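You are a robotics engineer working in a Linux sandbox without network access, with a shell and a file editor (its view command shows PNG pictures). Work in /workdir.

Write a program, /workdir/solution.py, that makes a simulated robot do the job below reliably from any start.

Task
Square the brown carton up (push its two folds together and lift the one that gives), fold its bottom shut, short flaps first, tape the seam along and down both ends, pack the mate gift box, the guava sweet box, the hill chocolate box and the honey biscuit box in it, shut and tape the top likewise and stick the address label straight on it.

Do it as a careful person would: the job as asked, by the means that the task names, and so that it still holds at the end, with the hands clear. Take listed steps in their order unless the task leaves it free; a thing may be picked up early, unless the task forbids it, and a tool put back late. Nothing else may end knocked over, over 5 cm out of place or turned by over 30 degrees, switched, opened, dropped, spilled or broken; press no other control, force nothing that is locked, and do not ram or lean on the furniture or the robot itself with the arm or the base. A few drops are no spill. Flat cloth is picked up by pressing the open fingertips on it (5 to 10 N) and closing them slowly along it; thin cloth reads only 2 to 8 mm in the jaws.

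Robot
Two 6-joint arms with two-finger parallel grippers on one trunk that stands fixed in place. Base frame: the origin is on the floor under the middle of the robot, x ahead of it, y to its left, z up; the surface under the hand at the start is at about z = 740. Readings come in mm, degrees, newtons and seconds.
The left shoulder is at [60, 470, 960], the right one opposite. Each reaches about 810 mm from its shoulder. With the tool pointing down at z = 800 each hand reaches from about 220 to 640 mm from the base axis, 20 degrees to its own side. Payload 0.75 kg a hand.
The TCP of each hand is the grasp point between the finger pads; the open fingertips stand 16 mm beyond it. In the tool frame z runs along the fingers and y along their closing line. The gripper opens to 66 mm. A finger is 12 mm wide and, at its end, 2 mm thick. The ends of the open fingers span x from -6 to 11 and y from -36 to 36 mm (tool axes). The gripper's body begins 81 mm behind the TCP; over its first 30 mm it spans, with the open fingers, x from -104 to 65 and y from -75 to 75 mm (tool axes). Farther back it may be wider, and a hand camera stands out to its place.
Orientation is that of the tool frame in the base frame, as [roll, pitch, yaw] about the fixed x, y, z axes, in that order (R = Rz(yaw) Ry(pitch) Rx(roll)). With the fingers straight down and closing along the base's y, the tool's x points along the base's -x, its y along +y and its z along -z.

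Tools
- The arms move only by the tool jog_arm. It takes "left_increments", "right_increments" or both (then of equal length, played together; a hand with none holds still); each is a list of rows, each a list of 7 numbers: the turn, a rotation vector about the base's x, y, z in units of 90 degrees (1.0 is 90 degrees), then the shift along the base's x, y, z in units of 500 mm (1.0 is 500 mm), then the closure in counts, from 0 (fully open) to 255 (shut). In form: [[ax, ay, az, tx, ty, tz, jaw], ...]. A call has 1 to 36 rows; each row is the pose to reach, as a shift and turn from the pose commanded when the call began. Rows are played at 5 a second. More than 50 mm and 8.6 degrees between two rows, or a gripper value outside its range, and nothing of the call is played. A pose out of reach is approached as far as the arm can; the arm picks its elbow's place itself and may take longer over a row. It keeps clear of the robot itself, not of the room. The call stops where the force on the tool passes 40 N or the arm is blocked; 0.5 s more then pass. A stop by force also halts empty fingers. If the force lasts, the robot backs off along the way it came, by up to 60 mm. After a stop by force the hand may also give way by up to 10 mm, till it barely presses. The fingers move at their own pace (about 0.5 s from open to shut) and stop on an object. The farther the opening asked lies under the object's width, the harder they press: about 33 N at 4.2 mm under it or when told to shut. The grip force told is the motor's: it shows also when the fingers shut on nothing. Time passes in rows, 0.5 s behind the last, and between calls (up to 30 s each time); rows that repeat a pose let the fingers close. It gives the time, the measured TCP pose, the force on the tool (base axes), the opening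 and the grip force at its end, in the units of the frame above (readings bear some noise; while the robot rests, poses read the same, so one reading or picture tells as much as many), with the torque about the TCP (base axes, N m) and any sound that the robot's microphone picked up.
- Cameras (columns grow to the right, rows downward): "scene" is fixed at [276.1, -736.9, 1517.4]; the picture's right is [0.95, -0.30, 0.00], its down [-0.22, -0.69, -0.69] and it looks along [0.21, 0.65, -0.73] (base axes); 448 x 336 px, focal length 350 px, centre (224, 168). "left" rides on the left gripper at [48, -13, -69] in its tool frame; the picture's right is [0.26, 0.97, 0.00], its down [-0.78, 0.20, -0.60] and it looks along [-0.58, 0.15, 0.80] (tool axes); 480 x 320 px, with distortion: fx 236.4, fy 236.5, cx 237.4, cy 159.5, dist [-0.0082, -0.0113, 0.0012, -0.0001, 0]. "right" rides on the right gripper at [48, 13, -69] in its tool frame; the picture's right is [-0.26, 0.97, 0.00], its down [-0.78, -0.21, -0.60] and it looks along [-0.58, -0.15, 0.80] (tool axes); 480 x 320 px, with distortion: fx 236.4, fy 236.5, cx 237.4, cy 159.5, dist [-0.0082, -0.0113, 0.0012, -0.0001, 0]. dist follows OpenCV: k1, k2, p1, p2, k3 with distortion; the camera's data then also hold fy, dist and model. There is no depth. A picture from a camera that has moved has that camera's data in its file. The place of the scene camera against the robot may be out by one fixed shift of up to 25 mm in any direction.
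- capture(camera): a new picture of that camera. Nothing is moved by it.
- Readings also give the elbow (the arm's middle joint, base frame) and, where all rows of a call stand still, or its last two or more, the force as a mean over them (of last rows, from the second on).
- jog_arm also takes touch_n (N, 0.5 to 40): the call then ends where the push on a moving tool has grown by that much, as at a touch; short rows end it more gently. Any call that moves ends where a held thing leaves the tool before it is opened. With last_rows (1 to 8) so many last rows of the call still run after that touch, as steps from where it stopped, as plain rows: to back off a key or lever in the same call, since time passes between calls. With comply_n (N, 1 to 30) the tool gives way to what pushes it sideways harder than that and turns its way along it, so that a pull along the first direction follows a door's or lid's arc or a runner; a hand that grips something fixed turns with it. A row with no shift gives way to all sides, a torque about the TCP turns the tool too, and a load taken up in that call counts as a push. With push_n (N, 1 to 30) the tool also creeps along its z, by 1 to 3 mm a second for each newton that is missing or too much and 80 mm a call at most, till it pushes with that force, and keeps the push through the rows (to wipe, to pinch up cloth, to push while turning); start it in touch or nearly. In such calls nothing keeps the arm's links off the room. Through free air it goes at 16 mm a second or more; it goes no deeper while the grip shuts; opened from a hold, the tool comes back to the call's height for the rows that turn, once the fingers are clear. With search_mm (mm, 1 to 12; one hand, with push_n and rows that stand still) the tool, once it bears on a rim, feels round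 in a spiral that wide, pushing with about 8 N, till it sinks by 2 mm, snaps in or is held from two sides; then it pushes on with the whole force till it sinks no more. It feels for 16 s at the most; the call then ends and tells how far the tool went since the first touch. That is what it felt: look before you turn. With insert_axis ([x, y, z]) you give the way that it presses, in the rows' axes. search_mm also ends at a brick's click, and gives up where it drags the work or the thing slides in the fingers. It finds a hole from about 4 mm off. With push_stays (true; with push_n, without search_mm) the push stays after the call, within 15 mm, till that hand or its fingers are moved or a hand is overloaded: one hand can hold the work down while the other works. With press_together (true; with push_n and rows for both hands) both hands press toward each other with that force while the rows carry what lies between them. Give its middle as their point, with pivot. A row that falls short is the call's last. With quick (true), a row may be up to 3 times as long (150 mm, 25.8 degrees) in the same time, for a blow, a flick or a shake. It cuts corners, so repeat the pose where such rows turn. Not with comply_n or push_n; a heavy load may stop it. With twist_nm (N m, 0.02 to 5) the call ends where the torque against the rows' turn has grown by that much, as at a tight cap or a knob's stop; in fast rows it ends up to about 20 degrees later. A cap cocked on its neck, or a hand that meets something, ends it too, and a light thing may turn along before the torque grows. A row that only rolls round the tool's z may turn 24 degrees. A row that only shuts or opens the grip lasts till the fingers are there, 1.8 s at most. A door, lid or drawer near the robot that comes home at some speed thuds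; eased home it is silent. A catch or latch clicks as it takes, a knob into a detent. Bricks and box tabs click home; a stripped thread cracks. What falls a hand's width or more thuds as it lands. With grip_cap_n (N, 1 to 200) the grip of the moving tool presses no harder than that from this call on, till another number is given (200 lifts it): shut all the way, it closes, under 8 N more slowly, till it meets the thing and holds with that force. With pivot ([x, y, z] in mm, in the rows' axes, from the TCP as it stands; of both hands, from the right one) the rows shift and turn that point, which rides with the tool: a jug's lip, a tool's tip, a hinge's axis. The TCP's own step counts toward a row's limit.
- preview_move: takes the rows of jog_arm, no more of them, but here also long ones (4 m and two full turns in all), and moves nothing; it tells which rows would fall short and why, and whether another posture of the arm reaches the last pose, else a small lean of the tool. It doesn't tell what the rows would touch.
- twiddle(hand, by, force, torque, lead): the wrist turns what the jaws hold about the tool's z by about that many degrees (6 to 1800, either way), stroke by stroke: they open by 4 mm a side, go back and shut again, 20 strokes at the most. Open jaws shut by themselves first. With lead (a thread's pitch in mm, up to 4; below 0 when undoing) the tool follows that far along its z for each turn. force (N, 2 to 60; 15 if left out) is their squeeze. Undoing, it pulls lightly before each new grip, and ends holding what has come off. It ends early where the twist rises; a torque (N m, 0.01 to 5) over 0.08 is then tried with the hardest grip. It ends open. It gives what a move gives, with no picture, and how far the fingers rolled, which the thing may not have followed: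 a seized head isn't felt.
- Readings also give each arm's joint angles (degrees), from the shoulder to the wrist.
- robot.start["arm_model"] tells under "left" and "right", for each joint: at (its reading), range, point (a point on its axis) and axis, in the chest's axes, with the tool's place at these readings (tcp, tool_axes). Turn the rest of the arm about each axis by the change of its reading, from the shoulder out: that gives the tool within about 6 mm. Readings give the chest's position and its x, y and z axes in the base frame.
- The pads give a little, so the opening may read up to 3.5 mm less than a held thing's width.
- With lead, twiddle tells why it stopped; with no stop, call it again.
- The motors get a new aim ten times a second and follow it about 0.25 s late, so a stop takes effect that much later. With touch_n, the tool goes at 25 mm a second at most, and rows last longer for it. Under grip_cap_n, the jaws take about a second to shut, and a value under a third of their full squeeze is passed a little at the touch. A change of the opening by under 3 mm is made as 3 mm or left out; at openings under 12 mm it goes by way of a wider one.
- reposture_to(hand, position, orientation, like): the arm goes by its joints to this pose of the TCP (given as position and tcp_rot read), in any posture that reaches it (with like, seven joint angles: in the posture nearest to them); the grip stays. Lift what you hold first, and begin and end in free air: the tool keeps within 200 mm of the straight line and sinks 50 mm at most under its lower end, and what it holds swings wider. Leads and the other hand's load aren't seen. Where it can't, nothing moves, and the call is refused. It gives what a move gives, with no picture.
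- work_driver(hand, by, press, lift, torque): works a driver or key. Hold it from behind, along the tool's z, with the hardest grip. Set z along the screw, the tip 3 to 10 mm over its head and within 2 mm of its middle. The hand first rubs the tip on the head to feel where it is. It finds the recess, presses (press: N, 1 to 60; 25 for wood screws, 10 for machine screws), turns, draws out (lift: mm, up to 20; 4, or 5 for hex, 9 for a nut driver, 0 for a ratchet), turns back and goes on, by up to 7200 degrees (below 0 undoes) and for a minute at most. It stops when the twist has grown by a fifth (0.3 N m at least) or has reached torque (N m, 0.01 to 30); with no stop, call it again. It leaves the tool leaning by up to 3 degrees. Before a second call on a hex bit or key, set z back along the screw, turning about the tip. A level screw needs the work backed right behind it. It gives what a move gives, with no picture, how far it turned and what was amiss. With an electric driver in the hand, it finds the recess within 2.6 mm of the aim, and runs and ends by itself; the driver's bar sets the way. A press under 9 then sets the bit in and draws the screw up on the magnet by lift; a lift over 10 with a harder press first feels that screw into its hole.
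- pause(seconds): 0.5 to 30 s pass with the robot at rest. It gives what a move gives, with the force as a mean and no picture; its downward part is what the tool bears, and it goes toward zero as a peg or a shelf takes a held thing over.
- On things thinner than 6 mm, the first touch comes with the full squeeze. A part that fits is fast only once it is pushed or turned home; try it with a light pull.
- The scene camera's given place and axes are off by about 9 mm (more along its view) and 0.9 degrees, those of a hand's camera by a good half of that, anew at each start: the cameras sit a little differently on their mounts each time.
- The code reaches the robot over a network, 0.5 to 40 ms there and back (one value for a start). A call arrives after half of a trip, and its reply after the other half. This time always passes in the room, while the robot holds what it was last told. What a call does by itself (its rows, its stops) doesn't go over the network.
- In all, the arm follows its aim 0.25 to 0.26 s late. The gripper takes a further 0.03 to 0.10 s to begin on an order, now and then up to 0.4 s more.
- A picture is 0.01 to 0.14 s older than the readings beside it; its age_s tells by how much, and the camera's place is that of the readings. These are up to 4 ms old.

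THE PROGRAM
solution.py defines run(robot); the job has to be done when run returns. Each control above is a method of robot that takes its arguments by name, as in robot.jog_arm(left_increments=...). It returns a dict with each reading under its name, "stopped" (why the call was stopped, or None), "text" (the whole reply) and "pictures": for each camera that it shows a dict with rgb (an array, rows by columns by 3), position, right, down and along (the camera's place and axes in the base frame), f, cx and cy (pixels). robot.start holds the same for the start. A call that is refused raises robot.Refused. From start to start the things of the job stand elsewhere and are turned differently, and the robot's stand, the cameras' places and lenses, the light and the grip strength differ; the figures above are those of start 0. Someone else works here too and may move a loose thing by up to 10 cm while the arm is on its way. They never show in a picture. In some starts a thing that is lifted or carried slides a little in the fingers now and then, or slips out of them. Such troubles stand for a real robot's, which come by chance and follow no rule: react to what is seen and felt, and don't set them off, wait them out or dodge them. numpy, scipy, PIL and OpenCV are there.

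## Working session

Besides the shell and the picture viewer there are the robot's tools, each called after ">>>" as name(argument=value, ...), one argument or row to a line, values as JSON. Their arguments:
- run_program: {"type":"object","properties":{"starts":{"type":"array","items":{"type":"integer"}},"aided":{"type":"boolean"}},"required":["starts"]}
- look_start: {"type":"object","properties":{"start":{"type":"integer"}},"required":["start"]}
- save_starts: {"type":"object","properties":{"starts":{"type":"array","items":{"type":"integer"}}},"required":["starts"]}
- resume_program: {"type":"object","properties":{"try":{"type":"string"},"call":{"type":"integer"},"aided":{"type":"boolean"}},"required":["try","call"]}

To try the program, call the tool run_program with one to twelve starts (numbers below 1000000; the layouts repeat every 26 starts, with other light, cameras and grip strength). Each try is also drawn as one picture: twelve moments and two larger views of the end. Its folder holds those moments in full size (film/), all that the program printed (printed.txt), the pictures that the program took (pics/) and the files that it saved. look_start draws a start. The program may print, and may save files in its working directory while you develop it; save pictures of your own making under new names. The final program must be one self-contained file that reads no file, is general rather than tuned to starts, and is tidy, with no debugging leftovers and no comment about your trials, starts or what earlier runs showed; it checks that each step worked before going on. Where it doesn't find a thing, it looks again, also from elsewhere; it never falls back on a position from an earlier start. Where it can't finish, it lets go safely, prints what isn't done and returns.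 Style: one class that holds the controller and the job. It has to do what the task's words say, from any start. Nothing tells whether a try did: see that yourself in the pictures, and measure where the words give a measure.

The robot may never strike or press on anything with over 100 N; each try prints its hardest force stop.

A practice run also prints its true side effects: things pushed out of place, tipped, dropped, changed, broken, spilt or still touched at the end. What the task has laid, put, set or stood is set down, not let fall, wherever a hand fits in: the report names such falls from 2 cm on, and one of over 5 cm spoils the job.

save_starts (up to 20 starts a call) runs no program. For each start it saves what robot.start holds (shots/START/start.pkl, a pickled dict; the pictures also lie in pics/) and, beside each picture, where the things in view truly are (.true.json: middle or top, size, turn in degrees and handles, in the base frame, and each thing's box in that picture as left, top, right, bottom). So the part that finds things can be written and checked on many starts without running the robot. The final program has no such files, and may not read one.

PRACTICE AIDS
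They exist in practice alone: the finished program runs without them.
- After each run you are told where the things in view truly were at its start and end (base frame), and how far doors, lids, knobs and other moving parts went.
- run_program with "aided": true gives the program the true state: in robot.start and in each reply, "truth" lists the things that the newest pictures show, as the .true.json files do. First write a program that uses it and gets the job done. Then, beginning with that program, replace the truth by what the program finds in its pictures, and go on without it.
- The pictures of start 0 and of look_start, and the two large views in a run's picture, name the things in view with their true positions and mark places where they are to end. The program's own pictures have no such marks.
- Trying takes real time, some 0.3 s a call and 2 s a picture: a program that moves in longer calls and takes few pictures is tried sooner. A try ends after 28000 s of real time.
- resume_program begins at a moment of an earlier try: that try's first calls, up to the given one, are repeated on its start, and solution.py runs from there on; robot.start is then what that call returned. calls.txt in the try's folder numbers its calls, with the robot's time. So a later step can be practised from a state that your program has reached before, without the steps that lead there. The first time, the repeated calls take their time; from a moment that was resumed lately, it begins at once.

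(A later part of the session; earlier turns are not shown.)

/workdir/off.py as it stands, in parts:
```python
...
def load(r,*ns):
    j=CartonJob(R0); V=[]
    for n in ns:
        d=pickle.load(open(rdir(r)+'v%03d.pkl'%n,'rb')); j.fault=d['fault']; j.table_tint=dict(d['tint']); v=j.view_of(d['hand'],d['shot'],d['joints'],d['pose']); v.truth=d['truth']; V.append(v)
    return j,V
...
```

```bash
cd /workdir; cat src/g_tape.py src/h_pack.py src/i_label.py src/z_tail.py; cat devrun.py; cat sq.sh lg.py
```

```text
    # Taping

    def on_handle(self, up, opening):
        """The right hand on the handle of the gun where it lies."""
        frame = turn(Z * self.gun[2])
        return vec(*self.gun[:2], TABLE + 29 + up) + frame @ HANDLE, frame @ turn(Y * -36) @ turn(X * 180), opening

    def rolling(self, distance, up, tilt, aside=0):
        """The right hand with the gun's roller at a place by the seam, and its handle raised by `tilt`."""
        middle, along, across = self.frame()
        frame = np.column_stack([-along * cos(tilt) - Z * sin(tilt), Z * cos(tilt) - along * sin(tilt), -across])
        roller = middle + distance * along + aside * across + (up + 2) * Z
        return roller + frame @ (GUN_GRIP - ROLLER), frame @ GUN_SAG, 0

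    def take_gun(self, near):
        """Looks closely at the gun and lifts it by its handle."""
        for _ in range(6):
            if self.gun is None:
                self.search(RIGHT, 'tape gun', lambda views: self.seek_gun(views, self.cells[..., 1] < near[1] + 280), near)
            before = self.gun
            self.travel({RIGHT: [self.on_handle(140, OPEN)]})
            if not self.seek_gun([self.look(RIGHT)], np.linalg.norm(self.cells[..., :2] - before[:2], axis=2) < 240):
                self.gun = None
            elif norm(self.gun[:2] - before[:2]) < 25 and abs(wrap(self.gun[2] - before[2])) < 12:
                self.go(RIGHT, self.on_handle(42, 56))
                self.settle([RIGHT])
                self.go(RIGHT, self.on_handle(0, 56), step=15)
                self.settle([RIGHT], tries=1)
                self.grip([RIGHT], 0)
                if self.holds(RIGHT, 23, 3) and not self.go(RIGHT, *(self.on_handle(up, 0) for up in (10, 22, 36, 52, 70, 95, 120, 145, 170))):
                    self.load[RIGHT] = (GUN_HULL - GUN_GRIP) @ GUN_SAG
                    del self.obstacles['gun']
                    return
                self.go(RIGHT, self.on_handle(0, 0), self.on_handle(0, 56), self.on_handle(60, 56), step=15)
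        raise RuntimeError('the tape gun is not to be gripped')

    def has_gun(self, stop=None):
        if stop == 'slip' or not self.holds(RIGHT, 23, 4):
            self.load[RIGHT] = np.zeros((0, 3))
        return len(self.load[RIGHT]) > 0

    def bring_gun(self, pose, left):
        """Carries the gun to a pose, and the left hand to another; if it has slipped out, it is picked up again."""
        for _ in range(3):
            if not self.has_gun():
                self.gun, near = None, self.tips(RIGHT)
                self.go(RIGHT, shifted(self.goal[RIGHT], 50 * Z, OPEN))
                self.travel({LEFT: [self.resting(LEFT)]})
                self.take_gun(near)
            if self.has_gun(self.travel({RIGHT: [pose], LEFT: [left]}, step=55, swing=12)):
                return
        raise RuntimeError('the tape gun keeps slipping out')

    def put_gun(self):
        for _ in range(3):
            self.gun = self.gun_home
            self.bring_gun(self.on_handle(170, 0), self.resting(LEFT))
            self.gun = self.gun_home
            if self.has_gun(self.go(RIGHT, self.on_handle(75, 0))):
                break
        self.go(RIGHT, self.on_handle(0, 0), step=12, hold=1)
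        self.load[RIGHT] = np.zeros((0, 3))
        self.grip([RIGHT], 56)
        self.go(RIGHT, self.on_handle(110, 56), step=28)
        self.obstacles['gun'] = block((*self.gun[:2], TABLE), self.gun[2], (307, 125, 58))

    def astride(self, up):
        """The left hand with a fingertip on each long flap."""
        middle, along, _ = self.frame()
        return tips_at(middle + 62 * along + (up + 2) * Z, leaning(-along, (along, 38)), OPEN)

    def beside_seam(self, up):
        """The left hand with both fingertips on the back flap, clear of the tape."""
        middle, along, across = self.frame()
        return tips_at(middle + 20 * along + 70 * across + (up + 2) * Z, leaning(across, (across, 45)), 56)

    def roll(self, *way, step=10, **options):
        """Takes the gun through places as `rolling` has them; returns the sounds that it made."""
        self.heard = ''
        if self.has_gun():
            self.has_gun(self.go(RIGHT, *(self.rolling(*place) for place in way), step=step, swing=4, **options))
        return self.heard

    def lay_tape(self, press, tab):
        """Rolls tape up the far end, along the seam and down the near end, while the left hand holds the carton.

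        Tape only takes where the roller bears on the card, so the roller is aimed `press` into the end walls,
        where it is to run for the length of `tab`. Returns whether the tape was heard to run off all the way."""
        far, low, whole = press - 136, 13 - tab, False
        self.bring_gun(self.rolling(-175, 30, 86, -60), self.astride(75))
        self.go(LEFT, self.astride(40), self.astride(-14), step=15)
        if self.tips(LEFT)[2] > self.carton.rim + 20:
            raise RuntimeError('the long flaps do not go down')
        self.roll((-160, -10, 86), (-158, low, 86), step=30)
        self.roll((far, low, 86, 6), hold=1)
        if self.roll((far, low / 2, 85, 6), (far - 4, 0, 84, 6), step=8).endswith('rip'):
            top = self.roll((-112, 15, 76, 3), (-98, 16, 66), (-70, 8, 58))
            self.go(LEFT, self.astride(15), shifted(self.astride(40), 40 * self.frame()[2]), self.beside_seam(35), swing=8)
            self.go(LEFT, self.beside_seam(-14), step=14)
            top += self.roll((-30, 7, 54, -3), (40, 6, 48, -3), (114, 6, 36, -3), step=14)
            level = self.lag(RIGHT)[2]
            for edge in range(124, 165, 5):
                top += self.roll((edge, 6, 34, -3), step=7)
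                if self.lag(RIGHT)[2] > level + 5:
                    break
            near, low = edge + 4 - press, 24 - tab
            wall = self.roll((edge - 3, 3, 33), (near + 8, 0, 32), (near, -4, 32), (near, low, 32), step=7)
            whole = 'rip' in top and 'snap' not in top and wall.startswith('heard: rip')
            self.roll((near, low, 42), (near + 14, low, 50), (edge + 6, low, 54), step=7)
            self.roll((165, -20, 58), (175, 10, 58), (175, 70, 58), (175, 70, 58, -100), step=25)
        else:
            self.roll((-160, 0, 86), (-175, 30, 86, -60), step=25)
        self.go(LEFT, shifted(self.goal[LEFT], 65 * Z))
        return whole

    def tape_seen(self, views):
        """Whether the seam is orange from end to end: as red as the card beside it, but less blue."""
        middle, along, across = self.frame()
        points = middle + 2 * Z + np.linspace(-105, 105, 15)[:, None] * along + vec(0, -58, 58)[:, None, None] * across
        orange = False
        for view in views:
            seam, *card = np.log(sample(view.rgb, self.project(view, points)) + 8)
            red, _, blue = (seam - np.median(np.vstack(card), 0)).T
            orange = orange | (red > -.3) & (red - blue > .2)
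        return orange.mean() > .7

    def tape(self, tab):
        self.take_gun(vec(450, -520, TABLE))
        self.gun_home = self.gun
        taped = any(self.lay_tape(press, tab) for press in (33, 38, 42))
        self.put_gun()
        views = self.overview()
        self.see_carton(views, (90, 90, 90, 90))
        if not (taped and self.tape_seen(views)):
            raise RuntimeError('the tape does not lie all along the seam')

    # Turning the carton over and packing it

    def at_walls(self, *way, gap=0, squeeze=0):
        """Both hands' fingertips at the long walls, through (place, height, roll, lean)."""
        ways = {h: [] for h in HANDS}
        for hand, ((x, y, yaw), z, roll, lean) in itertools.product(HANDS, way):
            out, up = -SIDE[hand] * heading(yaw), turn(heading(yaw) * roll) @ Z
            point = vec(x, y, z) + (HALF_WIDTH + 3 + 6 * abs(sin(lean)) + gap) * out
            ways[hand].append(pressing(hand, tips_at(point, axes(-out * cos(lean) - up * sin(lean), up), OPEN), -squeeze * out))
        return ways

    def carry(self, *way):
        """Squeezes the carton between both hands, takes it along a way and lets go.

        The fingertips only hold while they stand square to the walls."""
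        self.move(self.at_walls(way[0], gap=16), step=25)
        self.move(self.at_walls(way[0], squeeze=3), step=12)
        for stage in way:
            stop = self.move(self.at_walls(stage, squeeze=17), step=15, swing=7)
            if stop or norm(self.tips(LEFT) - self.tips(RIGHT)) < 2 * HALF_WIDTH - 15:
                raise RuntimeError('the carton has slipped')
        self.move(self.at_walls(way[-1], gap=16), step=12)

    def turn_over(self):
        """Rolls the carton onto its end and on onto its taped bottom."""
        if self.make_room():
            self.see_carton(self.overview())

        def spot(place, ahead):
            return place + vec(*heading(place[2] - 90)[:2], 0) * ahead

        start, end = spot(self.carton.place, 20), vec(*TURN_SPOT)
        self.travel(self.at_walls((start, 935, 0, 14), gap=55))
        grip = [(start, 905, 0, 4)]
        if clearance(self.body(LEFT, self.at_walls(*grip, gap=16)[LEFT][0]), self.blocks('carton')) < 6:
            grip = [(start, 911, 0, 12), (spot(end, 20), 907, 0, 5)]
        self.carry(*grip, (grip[-1][0], 935, 0, 2), (spot(end, 45), 972, -30, 0), (spot(end, 15), 968, -60, 0),
                   (end, 930, -90, 0), (end, 882, -90, 0))
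        start, end = spot(end, 54), spot(vec(*PACK_SPOT), -14)
        self.carry((start, 884, -90, 0), (start, 915, -100, 0), (start, 925, -135, 0), (end, 890, -180, -4),
                   (end, 840, -180, -8), (end, 821, -180, -20))
        self.move(self.at_walls((end, 900, -180, -30), gap=70))
        self.note_carton(TABLE + WALL + 3, (*PACK_SPOT, 0, 0, 0, 0, 0))
        self.see_carton(self.overview())

    def in_carton(self, name, end, height, tilt=0):
        """The left hand with a box whose underside is at a height over its stack's place."""
        middle, along, _ = self.frame()
        distance, lean, offset = STACKS[name]
        box = SimpleNamespace(foot=vec(*(middle + distance * along)[:2], height), yaw=yaw_of(along), size=self.boxes[name].size)
        position, tool, _ = self.box_grip(box, 1, lean, offset)
        return position, turn(along * tilt) @ tool, 0

    def pack_box(self, name):
        """Tries to set a box on its stack in the carton; returns whether it lies there."""
        ends = self.packing_ends(name, self.boxes[name])
        if not ends:
            if not self.park(name, False):
                raise RuntimeError(f'the {name} is out of reach')
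            return False
        end = min(ends, key=lambda e: abs(wrap(yaw_of(heading(self.boxes[name].yaw) * e) - 175)))
        if not self.take_box(LEFT, name, end, *STACKS[name][1:]):
            return False
        height = TABLE + 7 + sum(self.boxes[n].size[2] for n in self.packed if STACKS[n] == STACKS[name])
        over = self.carton.rim + FLAP + 20
        tilt = next((a for a in (0, 6, 12) if leeway(LEFT, self.in_carton(name, 1, over, a)) > 4), 18)
        if not self.carried(LEFT, name, self.travel({LEFT: [raised(self.goal[LEFT]), self.in_carton(name, 1, over, tilt)]}, step=55, swing=14)):
            return False
        self.go(LEFT, self.in_carton(name, 1, over - 70, tilt / 2), self.in_carton(name, 1, over - 110), step=22)
        self.settle([LEFT])
        self.go(LEFT, self.in_carton(name, 1, height - 3), step=14, hold=1)
        if self.lag(LEFT)[2] < -20:
            raise RuntimeError(f'the {name} does not go into the carton')
        self.put_box(LEFT)
        self.go(LEFT, *(shifted(self.in_carton(name, 1, z, a), 0, OPEN) for z, a in ((over - 110, 0), (over - 70, tilt / 2), (over, tilt))))
        return True

    def pack(self):
        for name in BOXES:
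            if not any(self.pack_box(name) for _ in range(6)):
                raise RuntimeError(f'the {name} is not to be packed')
            self.packed.append(name)
        self.see_carton(self.overview())

    # The label

    def at_label(self, middle, yaw, slant, opening, back=0):
        """The left jaws on the free end of a level label, which they come at from the side by `slant`."""
        way = heading(yaw - slant)
        point = middle - 45 * heading(yaw) + 18 * heading(yaw + 90) - back * way
        return tips_at(point, axes(way * cos(20) - Z * sin(20), np.cross(way, Z)), opening)

    def on_top(self, distance, up, opening):
        """The right fingertips on the label."""
        middle, along, across = self.frame()
        return tips_at(middle + distance * along + 40 * across + (up + 2) * Z, leaning(-Z, (-across, 29)), opening)

    def take_label(self):
        """Peels the label off its feeder; returns the slant at which it is held."""
        self.search(LEFT, 'label', self.seek_label, vec(600, 100, TABLE) if self.label is None else self.label)
        middle, yaw = vec(*self.label[:2], TABLE + LABEL_HEIGHT), self.label[2]
        slant = next((a for a in (55, 62, 70, 78) if leeway(LEFT, self.at_label(middle, yaw, a, 0), True) > 6), 55)
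        self.repose(LEFT, self.at_label(middle + 60 * Z, yaw, slant, 32, 70), True)
        self.go(LEFT, self.at_label(middle, yaw, slant, 32, 45))
        self.settle([LEFT], 1.5)
        self.go(LEFT, self.at_label(middle, yaw, slant, 32), step=12)
        self.settle([LEFT], 1.5, 1)
        self.grip([LEFT], 0)
        self.go(LEFT, *(self.at_label(middle - back * heading(yaw) + up * Z, yaw, slant, 0)
                        for back, up in ((10, 20), (20, 50), (40, 90), (80, 160))), step=12)
        return slant

    def see_label(self, views, middle, yaw, droop):
        """How far the label's middle and yaw are from those given; None if it is not seen near them."""
        guess = vec(*(middle - LABEL[0] / 2 * heading(yaw)), yaw, droop)
        values, _, agree = self.fit(views, lambda v: [('white', label_shape(*v))], guess, (15, 15, 2, 10, 1 + droop / 5), (16, 10, 6, 4))
        shift = values[:3] + LABEL[0] / 2 * heading(values[3]) - middle
        return (shift * (1, 1, 0), values[3] - yaw) if agree > .35 else None

    def stick_label(self):
        """Lays the label on the back flap, its hanging end first, and smooths it down by spreading the right fingers."""
        def over(distance, up, opening=0, back=0):
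            return self.at_label(spot + distance * along + up * Z, yaw, slant, opening, back)

        middle, along, across = self.frame()
        spot, yaw = middle + 42 * across + 2 * Z, yaw_of(-along)
        for _ in range(3):
            slant = self.take_label()
            self.move({LEFT: [over(-12, 150), over(-12, 95)],
                       RIGHT: [self.resting(RIGHT), watching(RIGHT, middle - 110 * across + 330 * Z, spot + 60 * Z)]})
            self.settle([LEFT], 1.5)
            if miss := self.see_label([self.look(RIGHT)], spot - 12 * along + 95 * Z, yaw, 58):
                break
            self.go(LEFT, over(-12, 150, OPEN, 60))
        else:
            raise RuntimeError('the label does not come off its feeder')
        spot, yaw = spot - miss[0] * (norm(miss[0]) > 7), yaw - miss[1] * (abs(miss[1]) > 3)
        self.go(LEFT, over(-10, 45), over(0, 12), step=9)
        self.travel({RIGHT: [self.on_top(-24, 70, 4)]})
        self.go(RIGHT, self.on_top(-24, 20, 4), self.on_top(-24, -5, 4), step=14)
        self.go(RIGHT, self.on_top(-24, -5, 60), hold=2)
        self.go(LEFT, over(0, 12, 14), over(0, 12, 14, 40), step=8)
        self.go(LEFT, over(0, 70, 14, 110))
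        self.go(RIGHT, self.on_top(-24, 15, 60), self.on_top(0, 15, 4), self.on_top(22, 15, 4), self.on_top(22, -5, 4), step=14, hold=1)
        self.go(RIGHT, self.on_top(22, -5, 60), hold=2)
        self.go(RIGHT, self.on_top(22, 80, 60))
        self.repose(LEFT, self.resting(LEFT), False)
        views = self.overview()
        self.see_carton(views)
        middle, along, across = self.frame()
        miss = self.see_label(views, middle + 42 * across + 2 * Z, yaw_of(-along), 0)
        if not miss or abs(miss[1]) > 8:
            raise RuntimeError('the label does not lie straight on the carton')

    # The whole job

    def steps(self):
        def shut(side, spot, tab):
            return [(f'fold the short {side} flaps', lambda: self.fold_short_flaps(spot)),
                    (f'fold the long {side} flaps', self.fold_long_flaps), (f'tape the {side}', lambda: self.tape(tab))]

        return [('find the things', self.survey), ('make room', self.make_room), ('square the carton up', self.square_up),
                ('stand it up', self.stand_up), *shut('bottom', BOTTOM_SPOT, 60), ('turn it over', self.turn_over),
                ('pack the boxes', self.pack), *shut('top', TOP_SPOT, 47), ('stick the label on', self.stick_label)]

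    def let_go(self):
        """Sets down what the hands hold, and draws them back."""
        if self.gun_home is not None and self.has_gun():
            self.put_gun()
        for hand in HANDS:
            if len(self.load[hand]):
                position, tool, _ = self.pose(hand)
                self.go(hand, shifted(self.goal[hand], (TABLE - (self.load[hand] @ tool.T + position)[:, 2].min()) * Z), step=10, touch_n=12)
        self.grip(HANDS, OPEN)
        self.move({h: [shifted(backed(self.pose(h), 50), 60 * Z, OPEN)] for h in HANDS})

    def run(self):
        steps = self.steps()
        for k, (_, step) in enumerate(steps):
            try:
                step()
            except (RuntimeError, self.robot.Refused) as trouble:
                print(f'Stopped: {trouble}. Not done: ' + ', '.join(name for name, _ in steps[k:]) + '.')
                with contextlib.suppress(RuntimeError, self.robot.Refused):
                    self.let_go()
                return
        print('The carton is packed, taped and labelled.')


def run(robot):
    CartonJob(robot).run()
"""development wrapper: logging, checkpoints, resume"""
import sys,os,time,pickle,glob,traceback,re
sys.path.insert(0,'/workdir')
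import numpy as np, cv2
import job
from job import *
np.set_printoptions(precision=1,suppress=True,linewidth=220)
LOG=open('log.txt','w'); REC=open('rec.pkl','wb')
def log(*a): print(*a,file=LOG,flush=True)
def say(*a): print(*a); log(*a)
class Link:
    more=None
    def __init__(s,robot,n=0): s.r=robot; s.start=robot.start; s.Refused=robot.Refused; s.n=n; s.truth={}; s.wall={}; s.fresh={}; s.note(robot.start)
    def note(s,r):
        s.fresh={t['name']:t for t in r.get('truth') or []}; s.truth.update(s.fresh)
    def __getattr__(s,name):
        def call(**kw):
            t=time.time(); r=getattr(s.r,name)(**kw); s.n+=1; s.wall[name]=s.wall.get(name,0)+time.time()-t; s.note(r); return r
        return call
    def brief(s):
        f=s.fresh; out=[]
        for k in ('brown carton','brown carton back wall'):
            if k in f: out.append('%s %s %s %s'%(k[13:] or 'front',f[k]['centre'],f[k].get('yaw',''),f[k].get('tilt','')))
        out+=['%s %.0f'%(''.join(w[0] for w in n.split()[2:]),t['now']) for n,t in sorted(f.items()) if 'now' in t]
        if s.more: out+=['%s %s %s %s'%(k.split()[0],f[k]['centre'],f[k].get('yaw',''),f[k].get('tilt','')) for k in f if re.search(s.more,k)]
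        return ' '.join(out)
def where():
    return '>'.join('%s:%d'%(f.name,f.lineno) for f in traceback.extract_stack() if f.filename.endswith('job.py') and f.name not in('go','move','grip','send','run'))[-60:]
class Dev(CartonJob):
    watch=()
    def send(self,rows,**o):
        r=super().send(rows,**o); w=where()
        extra=[l for l in self.now['text'].split('\n') if not l.startswith(('left_','right_','chest','time_s','left joints','right joints','stops so far','truth'))]
        log('#%d t%.0f %s rows %d'%(self.robot.n,self.now['time_s'],w,max(map(len,rows.values()))),*['| %s tips %s lag %s F %s w %.1f q %s'%(h[0],self.tips(h),self.lag(h),self.force(h),self.read(h)[2],self.joints(h).round().astype(int)) for h in rows],[e[:150] for e in extra] or '')
        if any(re.search(k,w) for k in self.watch): self.peek()
        elif self.robot.fresh and not w.startswith(('survey','make_room')): log('      T',self.robot.brief(),self.gunlog())
        for h in rows: pickle.dump((h,self.robot.n,self.command[h],self.joints(h),self.now[h+'_force'],self.now[h+'_moment'],r),REC); REC.flush()
        return r
    def peek(self,cam='scene'):
        P=self.robot.capture(camera=cam)['pictures'][cam]; cv2.imwrite('p%03d.png'%self.robot.n,P['rgb'][...,::-1]); log('      P%d'%self.robot.n,self.robot.brief(),self.gunlog())
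    def gunlog(self):
        T=self.robot.truth; g=self.robot.fresh.get('red tape gun')
        if not g or not len(self.load[RIGHT]) or self.gun_home is None or self.carton is None: return ''
        F=self.pose(RIGHT)[1]@GUN_SAG.T; o=self.pose(RIGHT)[0]-F@GUN_GRIP; gy=F[:,1]; gc=vec(*g['centre'])
        for _ in range(4): gx=unit(gc-vec(*g['handles'][0])-17*gy); gy=unit(gy-gx*(gx@gy))
        b=heading(self.carton.place[2]+wrap(T['brown carton']['yaw']+90-self.carton.place[2],180)); a=np.cross(Z,b); c=(vec(*T['brown carton']['centre'])+vec(*T['brown carton back wall']['centre']))/2; c[2]=self.carton.rim+2
        B=np.array([a,b,Z]); tilt=lambda x:yaw_of((-x@a,-x[2]))
        return 'roller %s tilt %.0f skew %s read %s %.0f'%(B@(gc+141.5*gx-50.5*gy-c),tilt(gx),57.3*(B@np.cross(gx,gy))[::2],B@(o+F@ROLLER-c),tilt(F[:,0]))
    def view_of(self,hand,shot,joints,pose):
        pickle.dump(dict(hand=hand,shot=shot,joints=joints,pose=pose,truth=self.robot.fresh,fault=self.fault,tint=dict(self.table_tint)),open('v%03d.pkl'%self.robot.n,'wb'))
        v=super().view_of(hand,shot,joints,pose); v.n=self.robot.n; log('#%d look'%v.n,hand,where(),self.robot.brief()); return v
    def fit(self,views,model,guess,*a,**k):
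        r=super().fit(views,model,guess,*a,**k); log('   fit',where(),vec(*guess),'->',r[0],'sd',r[1],'agree %.2f'%r[2])
        for v in views:
            if not hasattr(v,'im'): v.im=cv2.resize(np.uint8(v.rgb[...,::-1]),None,fx=1.5,fy=1.5)
            if len(views)>2 and (len(guess)<7 and k.get('calibrate') or len(guess)==4): continue
            for c,F in model(r[0]): cv2.polylines(v.im,[np.int32(np.clip(q*1.5+.25,-3000,3000)*8) for q in self.project(v,F)],True,(255,255,0) if r[2]>.6 else (255,0,255),1,cv2.LINE_AA,3)
            cv2.imwrite('f%03d.png'%v.n,v.im)
        return r
def startno(): return int(os.getcwd().split('start')[-1])
def main(robot,src=None,first=0,last=99,watch=(),cls=Dev,extra=None,skip=()):
    """src: run whose checkpoint before step `first` is taken up"""
    link=Link(robot); j=cls(link); j.watch=watch
    if src is not None:
        n,state=pickle.load(open(glob.glob('/workdir/runs/%03d_start%d/ck%02d.pkl'%(src,startno(),first))[0],'rb')); j.__dict__.update(state); link.n=n; j.watch=watch
    t0=time.time(); steps=j.steps()
    def check(k):
        pickle.dump((link.n,{a:b for a,b in j.__dict__.items() if a!='robot'}|{'now':{a:b for a,b in j.now.items() if a not in('pictures','truth')}}),open('ck%02d.pkl'%k,'wb'))
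    try:
        for k in range(first,min(last+1,len(steps))):
            if k in skip: continue
            check(k); link.more={1:'box',2:'box',8:'box',12:'address'}.get(k); say('== step %d %s: call %d, sim %.0f, wall %.0f'%(k,steps[k][0],link.n,j.now['time_s'],time.time()-t0)); steps[k][1]()
        check(k+1); say('== end: call %d, sim %.0f, wall %.0f'%(link.n,j.now['time_s'],time.time()-t0),{a:round(b) for a,b in link.wall.items()})
        if extra: extra(j)
    except Exception as e:
        say('FAILED at call',link.n,traceback.format_exc()[-700:]); j.peek()
    return j
python3 lg.py $1 $2 $3 | sed 's/ mate \[.*//; s/ \(guava\|hill\|honey\) \[.*//; s/ \(bbf\|lbf\|fbf\|rbf\|bw\|rw\) -\?[0-9]*//g; s/stopped in row \([0-9]*\) (\([a-z]*\) hand): the force on the tool passed its limit at \([0-9]*\) N.*/STOP r\1 \2 \3/; s/square_up:[0-9]*>//; s/place_flat:[0-9]*>//' | grep -v 'seek_box\|look left\|look right\|overview' | awk '/^ T /{if($0==last)next; last=$0} {print}' | cut -c1-${4:-190}
import sys,glob,re
# lg.py RUN[_START] [first call] [last call]
a=sys.argv[1].split('_'); f=glob.glob('/workdir/runs/%03d_start%s/log.txt'%(int(a[0]),a[1] if len(a)>1 else '*'))[0]
lo=int(sys.argv[2]) if len(sys.argv)>2 else 0; hi=int(sys.argv[3]) if len(sys.argv)>3 else 10**9; n=0
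Q=len(sys.argv)>4
for l in open(f):
    m=re.match(r'#(\d+)',l)
    if m: n=int(m.group(1))
    if not lo<=n<=hi: continue
    l=l.rstrip()
    if not Q: l=re.sub(r' q \[[^\]]*\]','',l)
    l=re.sub(r'(-?\d+)\.\d?(?=[ \],])',lambda m:str(round(float(m.group(0)))),l); l=re.sub(r' +',' ',l).replace('[ ','[').replace(' ]',']')
    l=re.sub(r'\S*>(\w+:\d+>\w+:\d+)',r'\1',l); l=re.sub(r'>(travel|look|follow|settle):\d+',r'>\1',l); l=re.sub(r' back wall \[[^\]]*\]','',l); l=l.replace('rows ','r').replace(' tips','').replace(',','')
    if len(sys.argv)<=4 or sys.argv[4]!='f': l=re.sub(r' ([bflr]tf (-?0|1|2)|[blr]w (88|92)|[lr]bf 90)\b','',l); l=re.sub(r'\w+:\d+><genexpr>:\d+>','',l)
    if ' look ' in l: l=l.split('>look')[0]
    print(l[:250])
```

```bash
cd /workdir; diff src_088/e_open.py src/e_open.py | head -80; ls runs | tail -30; ls runs/090_2 | head -50
```

```text
27c27
<         self.flat = self.find_card(views, flat_shape, [self.flat], (8, 8, 2), (30, 30, 10))
---
>         self.flat = self.find_card(views, flat_shape, [(*self.flat, 0)], (8, 8, 2, 0), (30, 30, 10, 10))[:3]
64,72c64,69
<         before = self.flat
<         self.see_flat([self.look(h) for h in HANDS])
<         if norm(self.flat - before) < 25:
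<             self.move({h: [shifted(self.on_flat(h, self.flat, *holds[h]), -8 * Z)] for h in holds}, step=20, hold=1)
<             press = {h: (self.tips(h)[2] - TABLE - 12 - 7) * Z for h in holds}
<             self.move({h: [shifted(self.on_flat(h, self.flat + (spot - self.flat) * k, *holds[h]), press[h]) for k in (0, .35, .7, 1.06)]
<                        for h in holds}, step=18, swing=4, hold=1)
<             self.move({h: [shifted(self.pose(h), 50 * Z, 0)] for h in holds})
<             self.flat = spot
---
>         self.move({h: [pressing(h, shifted(self.on_flat(h, self.flat, *holds[h]), -2 * Z), -8 * Z)] for h in holds}, step=20, hold=1)
>         touch, push = {h: (self.tips(h)[2] - TABLE - 12) * Z for h in holds}, 3 * unit((spot - self.flat) * (1, 1, 0)) - 13 * Z
>         self.move({h: [pressing(h, shifted(self.on_flat(h, self.flat + (spot - self.flat) * k, *holds[h]), touch[h]), push)
>                        for k in (0, .35, .7, 1.04)] for h in holds}, step=18, swing=4, hold=1)
>         self.move({h: [shifted(self.pose(h), 50 * Z, 0)] for h in holds})
>         self.flat = spot
82c79,80
<             in_place = self.flat_cost(*self.flat) < self.flat_cost(*spot) + 12 + 6 * attempt
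---
>             in_place = (self.flat_cost(*self.flat) < self.flat_cost(*spot) + 12 + 6 * attempt
>                         or norm((spot - self.flat) * (1, 1, 3)) < 14 + 4 * attempt)
98c96
<         if norm(self.flat - before) > 9:
---
>         if abs((self.flat - before)[:2] @ heading(before[2])[:2]) > 11 or norm(self.flat - before) > 35:
101c99
<         heights = [self.tips(hand, -SIDE[hand])[2] + lift for hand, lift in ((LEFT, -4), (RIGHT, 6))]
---
>         heights = [self.tips(hand, -SIDE[hand])[2] + lift for hand, lift in ((LEFT, -4), (RIGHT, 3.5))]
123,125c121,122
<         for push in (30, 42, 54, 64):
<             if self.swing_wall(foot, (28, 170, push, 0, 15), step=6, hold=1):
<                 break
---
>         for push in (30, 41, 50, 57, 64, 70):
>             stopped = self.swing_wall(foot, (28, 170, push, 0, 15), step=6, hold=1)
129c126
<                 if norm(self.lag(RIGHT)) < 30 and not self.swing_wall(foot, (84, 159, 8, 0, 17), (92, 150, 10, 2, 18), step=10):
---
>                 if norm(self.lag(RIGHT)) < 30 and not self.swing_wall(foot, (84, 162, 8, 0, 17), (92, 157, 10, 0, 18), step=10):
131a129,130
>             if stopped:
>                 break
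146,147c145,146
<             press = np.clip(13 + self.lag(RIGHT)[2], -6, 8)
<             self.go(RIGHT, shifted(self.goal[RIGHT], -press * Z))
---
>             press = np.clip(4 + self.lag(RIGHT)[2], -10, 6)
>             self.go(RIGHT, shifted(self.goal[RIGHT], -(press + 9) * Z))
075_start0
076_start0
077_start0
078_start0
079_start0
080_start0
081_start0
082_start0
083_start0
084_start0
085_start0
086_start0
087_start0
088_start0
089_start13
089_start16
089_start18
089_start9
090_start1
090_start11
090_start16
090_start17
090_start19
090_start2
090_start22
090_start25
090_start4
090_start6
090_start7
090_start8ls: cannot access 'runs/090_2': No such file or directory
```

```bash
cd /workdir; sh sq.sh 090_2 10 75 230 | grep -n "raise_fold\|pinch_folds\|  T\| T " | head -70
```

```text
42: T lw 2
45: T front [363 -205 742] -58 0 lw 2
47: T front [364 -209 742] -56 0 lw 2
49: T front [395 -155 742] -85 0 lw 2
51: T front [395 -145 742] -87 0 lw 2
53:#63 t76 pinch_folds:1035>travel r7 | l [386 -10 812] lag [2 0 3] F [1 0 2] w 0 | r [410 -419 826] lag [-1 1 -2] F [1 0 2] w 66.0
55:#66 t78 pinch_folds:1040 r6 | l [388 -13 742] lag [1 3 -6] F [-6 8 10] w 0 | r [410 -419 750] lag [0 2 -6] F [-9 -1 24] w 64.8
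56:#67 t79 pinch_folds:1043 r1 | l [389 -14 742] lag [0 4 -4] F [0 -1 0] w 0 | r [409 -420 753] lag [1 2 1] F [5 0 -4] w 66.0
57:#68 t80 pinch_folds:1044>settle r1 | r [408 -417 753] lag [1 -1 1] F [4 0 -4] w 66.0
58:#69 t80 pinch_folds:1044>settle r1 | r [409 -416 754] lag [0 -1 0] F [0 1 -3] w 66.0
59:#70 t82 pinch_folds:1046 r5 | r [411 -388 753] lag [-3 14 0] F [-3 -9 -2] w 66.0
60: T front [398 -129 742] -88 0 lw 2
61:#71 t83 pinch_folds:1046 r2 | r [414 -384 754] lag [-7 20 0] F [-4 -12 0] w 66.0
62: T front [401 -126 742] -88 0 lw 2
63:#72 t85 raise_fold:1062>swing_wall:1055 r9 | r [420 -374 831] lag [-9 25 1] F [0 -13 -3] w 66.0
64: T front [404 -122 765] -87 11 lw 2
65:#73 t86 raise_fold:1064>swing_wall:1055 r4 | r [424 -370 832] lag [-13 36 0] F [-5 -19 3] w 66.0
66: T front [408 -119 765] -87 11 lw 2
67:#74 t88 raise_fold:1064>swing_wall:1055 r3 | r [426 -369 830] lag [-16 45 1] F [-5 -23 4] w 66.0
68: T front [408 -118 765] -87 11 lw 2
69:#75 t89 raise_fold:1064>swing_wall:1055 r3 | r [430 -366 831] lag [-19 51 1] F [-3 -25 5] w 66.0
70: T front [411 -115 765] -87 11 lw 2
```

```bash
cd /workdir; sh sq.sh 090_2 75 130 250 | grep  "raise_fold\|pinch_folds\|  T\| T " | head -60; grep -n "blocked" runs/090_start2/log.txt | head -3 | cut -c1-600
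```

```text
#75 t89 raise_fold:1064>swing_wall:1055 r3 | r [430 -366 831] lag [-19 51 1] F [-3 -25 5] w 66.0
 T front [411 -115 765] -87 11 lw 2
#76 t90 raise_fold:1064>swing_wall:1055 r3 | r [431 -367 831] lag [0 0 0] F [-1 -1 0] w 66 ['stopped in row 3 (right hand): the arm was blocked; the commanded pose is now the measured one']
 T front [412 -115 765] -87 11 lw 2
#77 t93 raise_fold:1073>swing_wall:1055 r12 | r [414 -427 837] lag [1 -2 3] F [-1 1 -4] w 66.0
 T front [396 -131 742] -86 0 lw 2
#78 t94 raise_fold:1074 r3 | l [385 21 805] lag [2 -1 3] F [5 -6 -4] w 0.0
 T front [386 -107 742] -86 0 lw 2
 T front [386 -107 742] -86 0
 T front [386 -107 742] -86 0 lw 2
 T front [386 -107 742] -86 0
#95 t112 pinch_folds:1035>travel r6 | l [376 28 818] lag [2 1 -3] F [1 0 2] w 0 | r [402 -377 824] lag [1 -1 -1] F [2 1 2] w 66.0
 T front [386 -107 742] -86 0 lw 2
#98 t114 pinch_folds:1040 r6 | l [376 27 742] lag [4 1 -6] F [-5 4 7] w 0 | r [403 -379 751] lag [0 0 -6] F [-5 -2 18] w 65.2
#99 t115 pinch_folds:1043 r1 | l [376 27 742] lag [4 1 -4] F [0 -1 -1] w 0 | r [402 -379 754] lag [2 0 0] F [4 1 -5] w 66.0
#100 t116 pinch_folds:1044>settle r1 | r [404 -379 756] lag [-1 0 -2] F [-5 0 1] w 66.0
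#101 t116 pinch_folds:1044>settle r1 | r [404 -379 753] lag [0 0 1] F [-3 0 2] w 66.0
#102 t118 pinch_folds:1046 r5 | r [404 -346 752] lag [-3 11 2] F [-5 -8 3] w 66.0
 T front [388 -89 742] -87 0 lw 2
#103 t119 pinch_folds:1046 r2 | r [406 -345 751] lag [-6 19 3] F [-4 -13 3] w 66.0
 T front [390 -87 742] -87 0 lw 2
#104 t121 raise_fold:1062>swing_wall:1055 r9 | r [412 -334 826] lag [-8 25 3] F [1 -13 -2] w 66.0
 T front [392 -83 764] -86 11 lw 2
#105 t123 raise_fold:1064>swing_wall:1055 r4 | r [415 -331 826] lag [-12 36 3] F [-4 -20 2] w 66.0
 T front [395 -80 764] -86 11 lw 2
#106 t124 raise_fold:1064>swing_wall:1055 r3 | r [418 -326 826] lag [-16 42 3] F [-3 -23 4] w 66.0
 T front [398 -75 764] -86 11 lw 2
#107 t125 raise_fold:1064>swing_wall:1055 r3 | r [421 -326 826] lag [-20 50 4] F [-3 -27 4] w 66.0
 T front [399 -75 764] -86 11 lw 2
#108 t126 raise_fold:1064>swing_wall:1055 r3 | r [423 -325 825] lag [0 0 0] F [0 -1 0] w 66 ['stopped in row 3 (right hand): the arm was blocked; the commanded pose is now the measured one']
 T front [401 -73 764] -86 11 lw 2
#109 t129 raise_fold:1073>swing_wall:1055 r12 | r [406 -389 834] lag [1 0 3] F [-1 0 -4] w 66.0
 T front [388 -94 743] -85 1 btf -1 lw 2
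#110 t130 raise_fold:1074 r3 | l [376 58 805] lag [2 0 2] F [4 -5 -4] w 0.0
 T front [379 -70 742] -86 0 lw 2
#126 t149 pinch_folds:1035>travel r6 | l [369 65 810] lag [0 0 5] F [2 0 2] w 0 | r [397 -344 827] lag [1 2 -4] F [0 0 2] w 66.0
#129 t151 pinch_folds:1040 r6 | l [372 61 742] lag [-2 3 -6] F [-9 10 13] w 0 | r [398 -344 751] lag [2 2 -6] F [-3 -1 17] w 65.6
#130 t152 pinch_folds:1043 r1 | l [373 60 742] lag [-3 4 -4] F [-2 4 3] w 0 | r [396 -344 755] lag [5 2 0] F [2 0 -4] w 66.0
119:#76 t90 square_up:1082>raise_fold:1064>swing_wall:1055 rows 3 | r tips [ 430.9 -366.7  831.4] lag [-0. -0.  0.] F [-0.9 -0.8 -0.4] w 66.0 q [ 10  16 114  14  46   2] ['stopped in row 3 (right hand): the arm was blocked; the commanded pose is now the measured one']
186:#108 t126 square_up:1082>raise_fold:1064>swing_wall:1055 rows 3 | r tips [ 423.3 -325.   825.4] lag [-0. -0.  0.] F [-0.2 -0.7  0.1] w 66.0 q [ 16  17 113  14  46   8] ['stopped in row 3 (right hand): the arm was blocked; the commanded pose is now the measured one']
250:#138 t162 square_up:1082>raise_fold:1064>swing_wall:1055 rows 3 | r tips [ 423.9 -298.1  827.2] lag [-0. -0.  0.] F [-1.4 -2.6 -0.9] w 66.0 q [ 20  18 111  13  46  12] ['stopped in row 3 (right hand): the arm was blocked; the commanded pose is now the measured one']
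```

```bash
cd /workdir; for s in 4 6 17 22 8; do echo == $s; sh sq.sh 090_$s 0 900 200 | grep -A1 "raise_fold" | grep -v "^--" | tail -24; done | cut -c1-170
```

```text
== 4
#198 t236 raise_fold:1074 r3 | l [355 137 806] lag [0 0 3] F [4 -5 -4] w 0.0
 T front [355 15 742] -88 0 lw 2
#263 t310 raise_fold:1062>swing_wall:1055 r10 | r [382 -222 820] lag [-13 26 6] F [0 -15 -3] w 66.1
 T front [370 35 764] -87 10 lw 2
#264 t311 raise_fold:1064>swing_wall:1055 r4 | r [389 -220 820] lag [-20 36 6] F [-5 -22 4] w 66.1
 T front [373 38 764] -87 10 lw 2
#265 t312 raise_fold:1064>swing_wall:1055 r3 | r [393 -217 819] lag [-24 44 7] F [-4 -28 4] w 66.1
 T front [376 41 763] -87 10 lw 2
#266 t313 raise_fold:1064>swing_wall:1055 r3 | r [398 -214 819] lag [-30 51 7] F [-4 -30 4] w 66.1
 T front [379 43 763] -86 10 lw 2
#267 t314 raise_fold:1064>swing_wall:1055 r3 | r [402 -214 818] lag [0 0 0] F [1 0 -1] w 66 ['stopped in row 3 (right hand): the arm was blocked; the commanded pose is no
 T front [381 44 763] -86 10 lw 2
#268 t317 raise_fold:1073>swing_wall:1055 r12 | r [366 -276 830] lag [4 -1 3] F [0 1 -5] w 65.8
 T front [362 25 743] -89 1 lw 2
#269 t318 raise_fold:1074 r3 | l [361 174 808] lag [-2 -2 1] F [4 -3 -4] w 0.0
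 T front [362 25 742] -89 0 lw 2
#409 t484 raise_fold:1062>swing_wall:1055 r10 | r [412 -281 821] lag [-7 18 4] F [-2 -9 -2] w 66.1
 T front [393 -36 742] -87 0 lw 27
#410 t486 raise_fold:1064>swing_wall:1055 r4 | r [415 -276 824] lag [-10 27 1] F [-8 -16 7] w 66.1
 T front [393 -36 742] -87 0 lw 30
#411 t489 raise_fold:1066>swing_wall:1055 r14 | r [409 -166 906] lag [-7 6 1] F [-5 -6 1] w 66.1
 T front [394 -37 743] -87 1 lw 79
#412 t491 raise_fold:1068>swing_wall:1055 r6 | r [419 -135 908] lag [-17 22 -4] F [-7 -18 10] w 66.1
 T front [397 -49 744] -85 1 lw 95
== 6
#170 t207 raise_fold:1064>swing_wall:1055 r3 | r [376 -435 834] lag [-11 45 -2] F [-4 -30 5] w 66.2
 T front [381 -184 766] -91 12 lw 2
#171 t208 raise_fold:1064>swing_wall:1055 r3 | r [379 -435 832] lag [0 0 0] F [4 -1 -1] w 66 ['stopped in row 3 (right hand): the arm was blocked; the commanded pose is n
 T front [383 -182 766] -91 11 lw 2
#172 t211 raise_fold:1073>swing_wall:1055 r11 | r [362 -492 839] lag [3 -3 1] F [0 -1 -4] w 65.9
 T front [362 -201 742] -89 0 ltf -1 lw 2
#173 t212 raise_fold:1074 r3 | l [359 -46 806] lag [0 0 2] F [5 -6 -4] w 0.0
 T front [359 -174 742] -89 0 lw 2
#194 t237 raise_fold:1062>swing_wall:1055 r10 | r [358 -436 832] lag [-2 25 1] F [-2 -16 -2] w 66.2
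 T front [375 -183 765] -93 11 lw 2
#195 t238 raise_fold:1064>swing_wall:1055 r4 | r [360 -431 834] lag [-4 34 -1] F [-3 -22 1] w 66.2
 T front [378 -179 765] -93 11 lw 2
#196 t240 raise_fold:1064>swing_wall:1055 r3 | r [362 -426 833] lag [-6 40 0] F [-6 -25 5] w 66.2
 T front [383 -174 765] -94 11 lw 2
#197 t241 raise_fold:1064>swing_wall:1055 r3 | r [363 -421 833] lag [-6 44 0] F [-5 -28 6] w 66.2
 T front [387 -170 765] -95 11 lw 2
#198 t242 raise_fold:1064>swing_wall:1055 r3 | r [364 -417 833] lag [-7 47 0] F [-7 -31 5] w 66.2
 T front [391 -166 765] -95 11 lw 2
#199 t243 raise_fold:1064>swing_wall:1055 r3 | r [364 -397 834] lag [-7 34 -1] F [-6 -23 10] w 66.2
 T front [391 -166 742] -96 0 lw 33
#200 t247 raise_fold:1066>swing_wall:1055 r16 | r [355 -310 914] lag [3 4 0] F [-5 -4 0] w 65.9
 T front [362 -195 745] -92 0 lw 82
#201 t248 raise_fold:1068>swing_wall:1055 r5 | r [362 -283 911] lag [-3 15 0] F [-4 -10 3] w 65.9
 T front [370 -202 744] -93 1 lw 96
== 17
#80 t91 raise_fold:1064>swing_wall:1055 r4 | r [371 -420 829] lag [-6 34 0] F [-5 -22 4] w 66.1
 T front [389 -170 765] -93 11 lw 2
#81 t92 raise_fold:1064>swing_wall:1055 r3 | r [372 -416 828] lag [-7 42 1] F [-6 -27 6] w 66.1
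 T front [392 -166 764] -93 11 lw 2
#82 t94 raise_fold:1064>swing_wall:1055 r3 | r [375 -416 828] lag [0 0 0] F [3 -1 0] w 66 ['stopped in row 3 (right hand): the arm was blocked; the commanded pose is now 
 T front [393 -164 764] -93 11 lw 2
#83 t96 raise_fold:1073>swing_wall:1055 r11 | r [360 -478 835] lag [1 -1 2] F [-1 0 -4] w 65.8
 T front [372 -189 744] -91 1 btf -1 lw 2
#84 t98 raise_fold:1074 r3 | l [371 -42 808] lag [1 2 4] F [4 -6 -4] w 0.0
 T front [366 -168 742] -91 0 lw 2
#110 t129 raise_fold:1062>swing_wall:1055 r9 | r [370 -425 831] lag [-3 24 0] F [-2 -14 -2] w 66.1
 T front [388 -174 765] -93 11 lw 2
#111 t131 raise_fold:1064>swing_wall:1055 r4 | r [373 -421 832] lag [-6 34 -1] F [-6 -22 3] w 66.1
 T front [391 -170 765] -93 11 lw 2
#112 t132 raise_fold:1064>swing_wall:1055 r3 | r [374 -417 830] lag [-6 41 1] F [-7 -26 5] w 66.1
 T front [394 -167 764] -94 11 lw 2
#113 t133 raise_fold:1064>swing_wall:1055 r3 | r [375 -411 830] lag [-8 43 1] F [-8 -28 6] w 66.1
 T front [399 -161 765] -94 11 lw 2
#114 t134 raise_fold:1064>swing_wall:1055 r3 | r [376 -390 832] lag [-8 30 -1] F [-5 -21 8] w 66.1
 T front [401 -161 742] -95 0 lw 33
#115 t138 raise_fold:1066>swing_wall:1055 r15 | r [370 -300 911] lag [0 4 1] F [-5 -4 -1] w 66.1
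 T front [376 -187 744] -92 1 lw 81
#116 t139 raise_fold:1068>swing_wall:1055 r5 | r [375 -272 908] lag [-4 13 1] F [-5 -9 0] w 66.1
 T front [384 -199 743] -93 1 lw 98
== 22
#72 t88 raise_fold:1062>swing_wall:1055 r9 | r [358 -344 823] lag [-1 26 7] F [-4 -18 -2] w 66.1
 T front [365 -93 763] -91 10 lw 2
#73 t89 raise_fold:1064>swing_wall:1055 r4 | r [360 -332 824] lag [-3 27 6] F [-8 -22 7] w 66.1
 T front [365 -95 742] -90 0 lw 28
#74 t92 raise_fold:1066>swing_wall:1055 r14 | r [358 -216 912] lag [-1 2 0] F [-4 -6 2] w 66.0
 T front [361 -100 743] -89 0 lw 81
#75 t94 raise_fold:1068>swing_wall:1055 r5 | r [367 -187 913] lag [-10 15 -4] F [-6 -18 14] w 66.0
 T front [369 -108 743] -89 1 lw 95
== 8
```

```bash
cd /workdir; cat > /tmp/t.py <<'E'
import pickle,glob,sys
for s in sys.argv[1:]:
    out=[]
    for f in sorted(glob.glob('runs/090_start%s/v*.pkl'%s)):
        v=pickle.load(open(f,'rb')); T=v['truth']
        k=[n for n in T if n.endswith('left wall')]
        if k and 'now' in T[k[0]]: out.append((f[-7:-4],T[k[0]]['now']))
    print(s,[(a,b) for i,(a,b) in enumerate(out) if i==0 or b!=out[i-1][1]][:20])
v=pickle.load(open('runs/090_start2/v003.pkl','rb'))
for n,t in v['truth'].items():
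    if 'carton' in n: print({a:b for a,b in t.items() if a!='box'})
E
python3 /tmp/t.py 1 2 4 6 7 11 16 17 19 22 25; grep -h -B1 -A3 "raise_fold\|square_up.*swing" runs/08[0-8]_start0/log.txt | grep -v "^--" | head -30 | cut -c1-200
```

```text
1 [('002', 2.0)]
2 [('002', 2.0)]
4 [('002', 2.0), ('418', 75.4), ('429', 75.7), ('452', 88.3), ('488', 89.9)]
6 [('002', 2.0), ('207', 71.2), ('219', 79.3), ('242', 87.9), ('272', 87.7)]
7 [('002', 2.0)]
11 [('005', 2.0)]
16 [('005', 2.0)]
17 [('002', 2.0), ('122', 71.8), ('132', 79.3), ('155', 87.7)]
19 [('002', 2.0)]
22 [('002', 2.0), ('081', 73.4), ('092', 76.9), ('115', 87.7), ('151', 87.9)]
25 [('002', 2.0)]
{'name': 'brown carton inside', 'top': [326.0, -229.0, 828.0], 'size': [228.0, 158.0], 'yaw': -58.0}
{'name': 'brown carton back bottom flap', 'centre': [374.0, -399.0, 752.0], 'handles': [[365.0, -450.0, 752.0]], 'moves': 'turns', 'axis': [0.53, -0.85, 0.0], 'pivot': [411.0, -376.0, 752.0], 'now': 0.0, 'shut_open': [90.0, 0.0]}
{'name': 'brown carton back wall', 'centre': [454.0, -349.0, 752.0], 'moves': 'turns', 'axis': [-0.85, -0.53, 0.0], 'pivot': [517.0, -450.0, 750.0], 'now': 178.0, 'shut_open': [90.0, 0.0]}
{'name': 'brown carton front bottom flap', 'centre': [284.0, -255.0, 742.0], 'handles': [[234.0, -240.0, 742.0]], 'moves': 'turns', 'axis': [-0.53, 0.85, 0.0], 'pivot': [321.0, -232.0, 742.0], 'now': 0.0, 'shut_open': [90.0, 0.0]}
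{'name': 'brown carton left bottom flap', 'centre': [269.0, -223.0, 749.0], 'handles': [[254.0, -264.0, 750.0]], 'moves': 'turns', 'axis': [0.53, -0.85, 0.03], 'pivot': [305.0, -200.0, 749.0], 'now': 0.0, 'shut_open': [90.0, 0.0]}
{'name': 'brown carton left wall', 'centre': [345.0, -175.0, 749.0], 'moves': 'turns', 'axis': [-0.85, -0.53, 0.0], 'pivot': [390.0, -247.0, 750.0], 'now': 2.0, 'shut_open': [90.0, 0.0]}
{'name': 'brown carton back top flap', 'centre': [533.0, -299.0, 752.0], 'handles': [[563.0, -280.0, 752.0]], 'moves': 'turns', 'axis': [-0.53, 0.85, 0.0], 'pivot': [497.0, -322.0, 752.0], 'now': 0.0, 'shut_open': [90.0, 0.0]}
```

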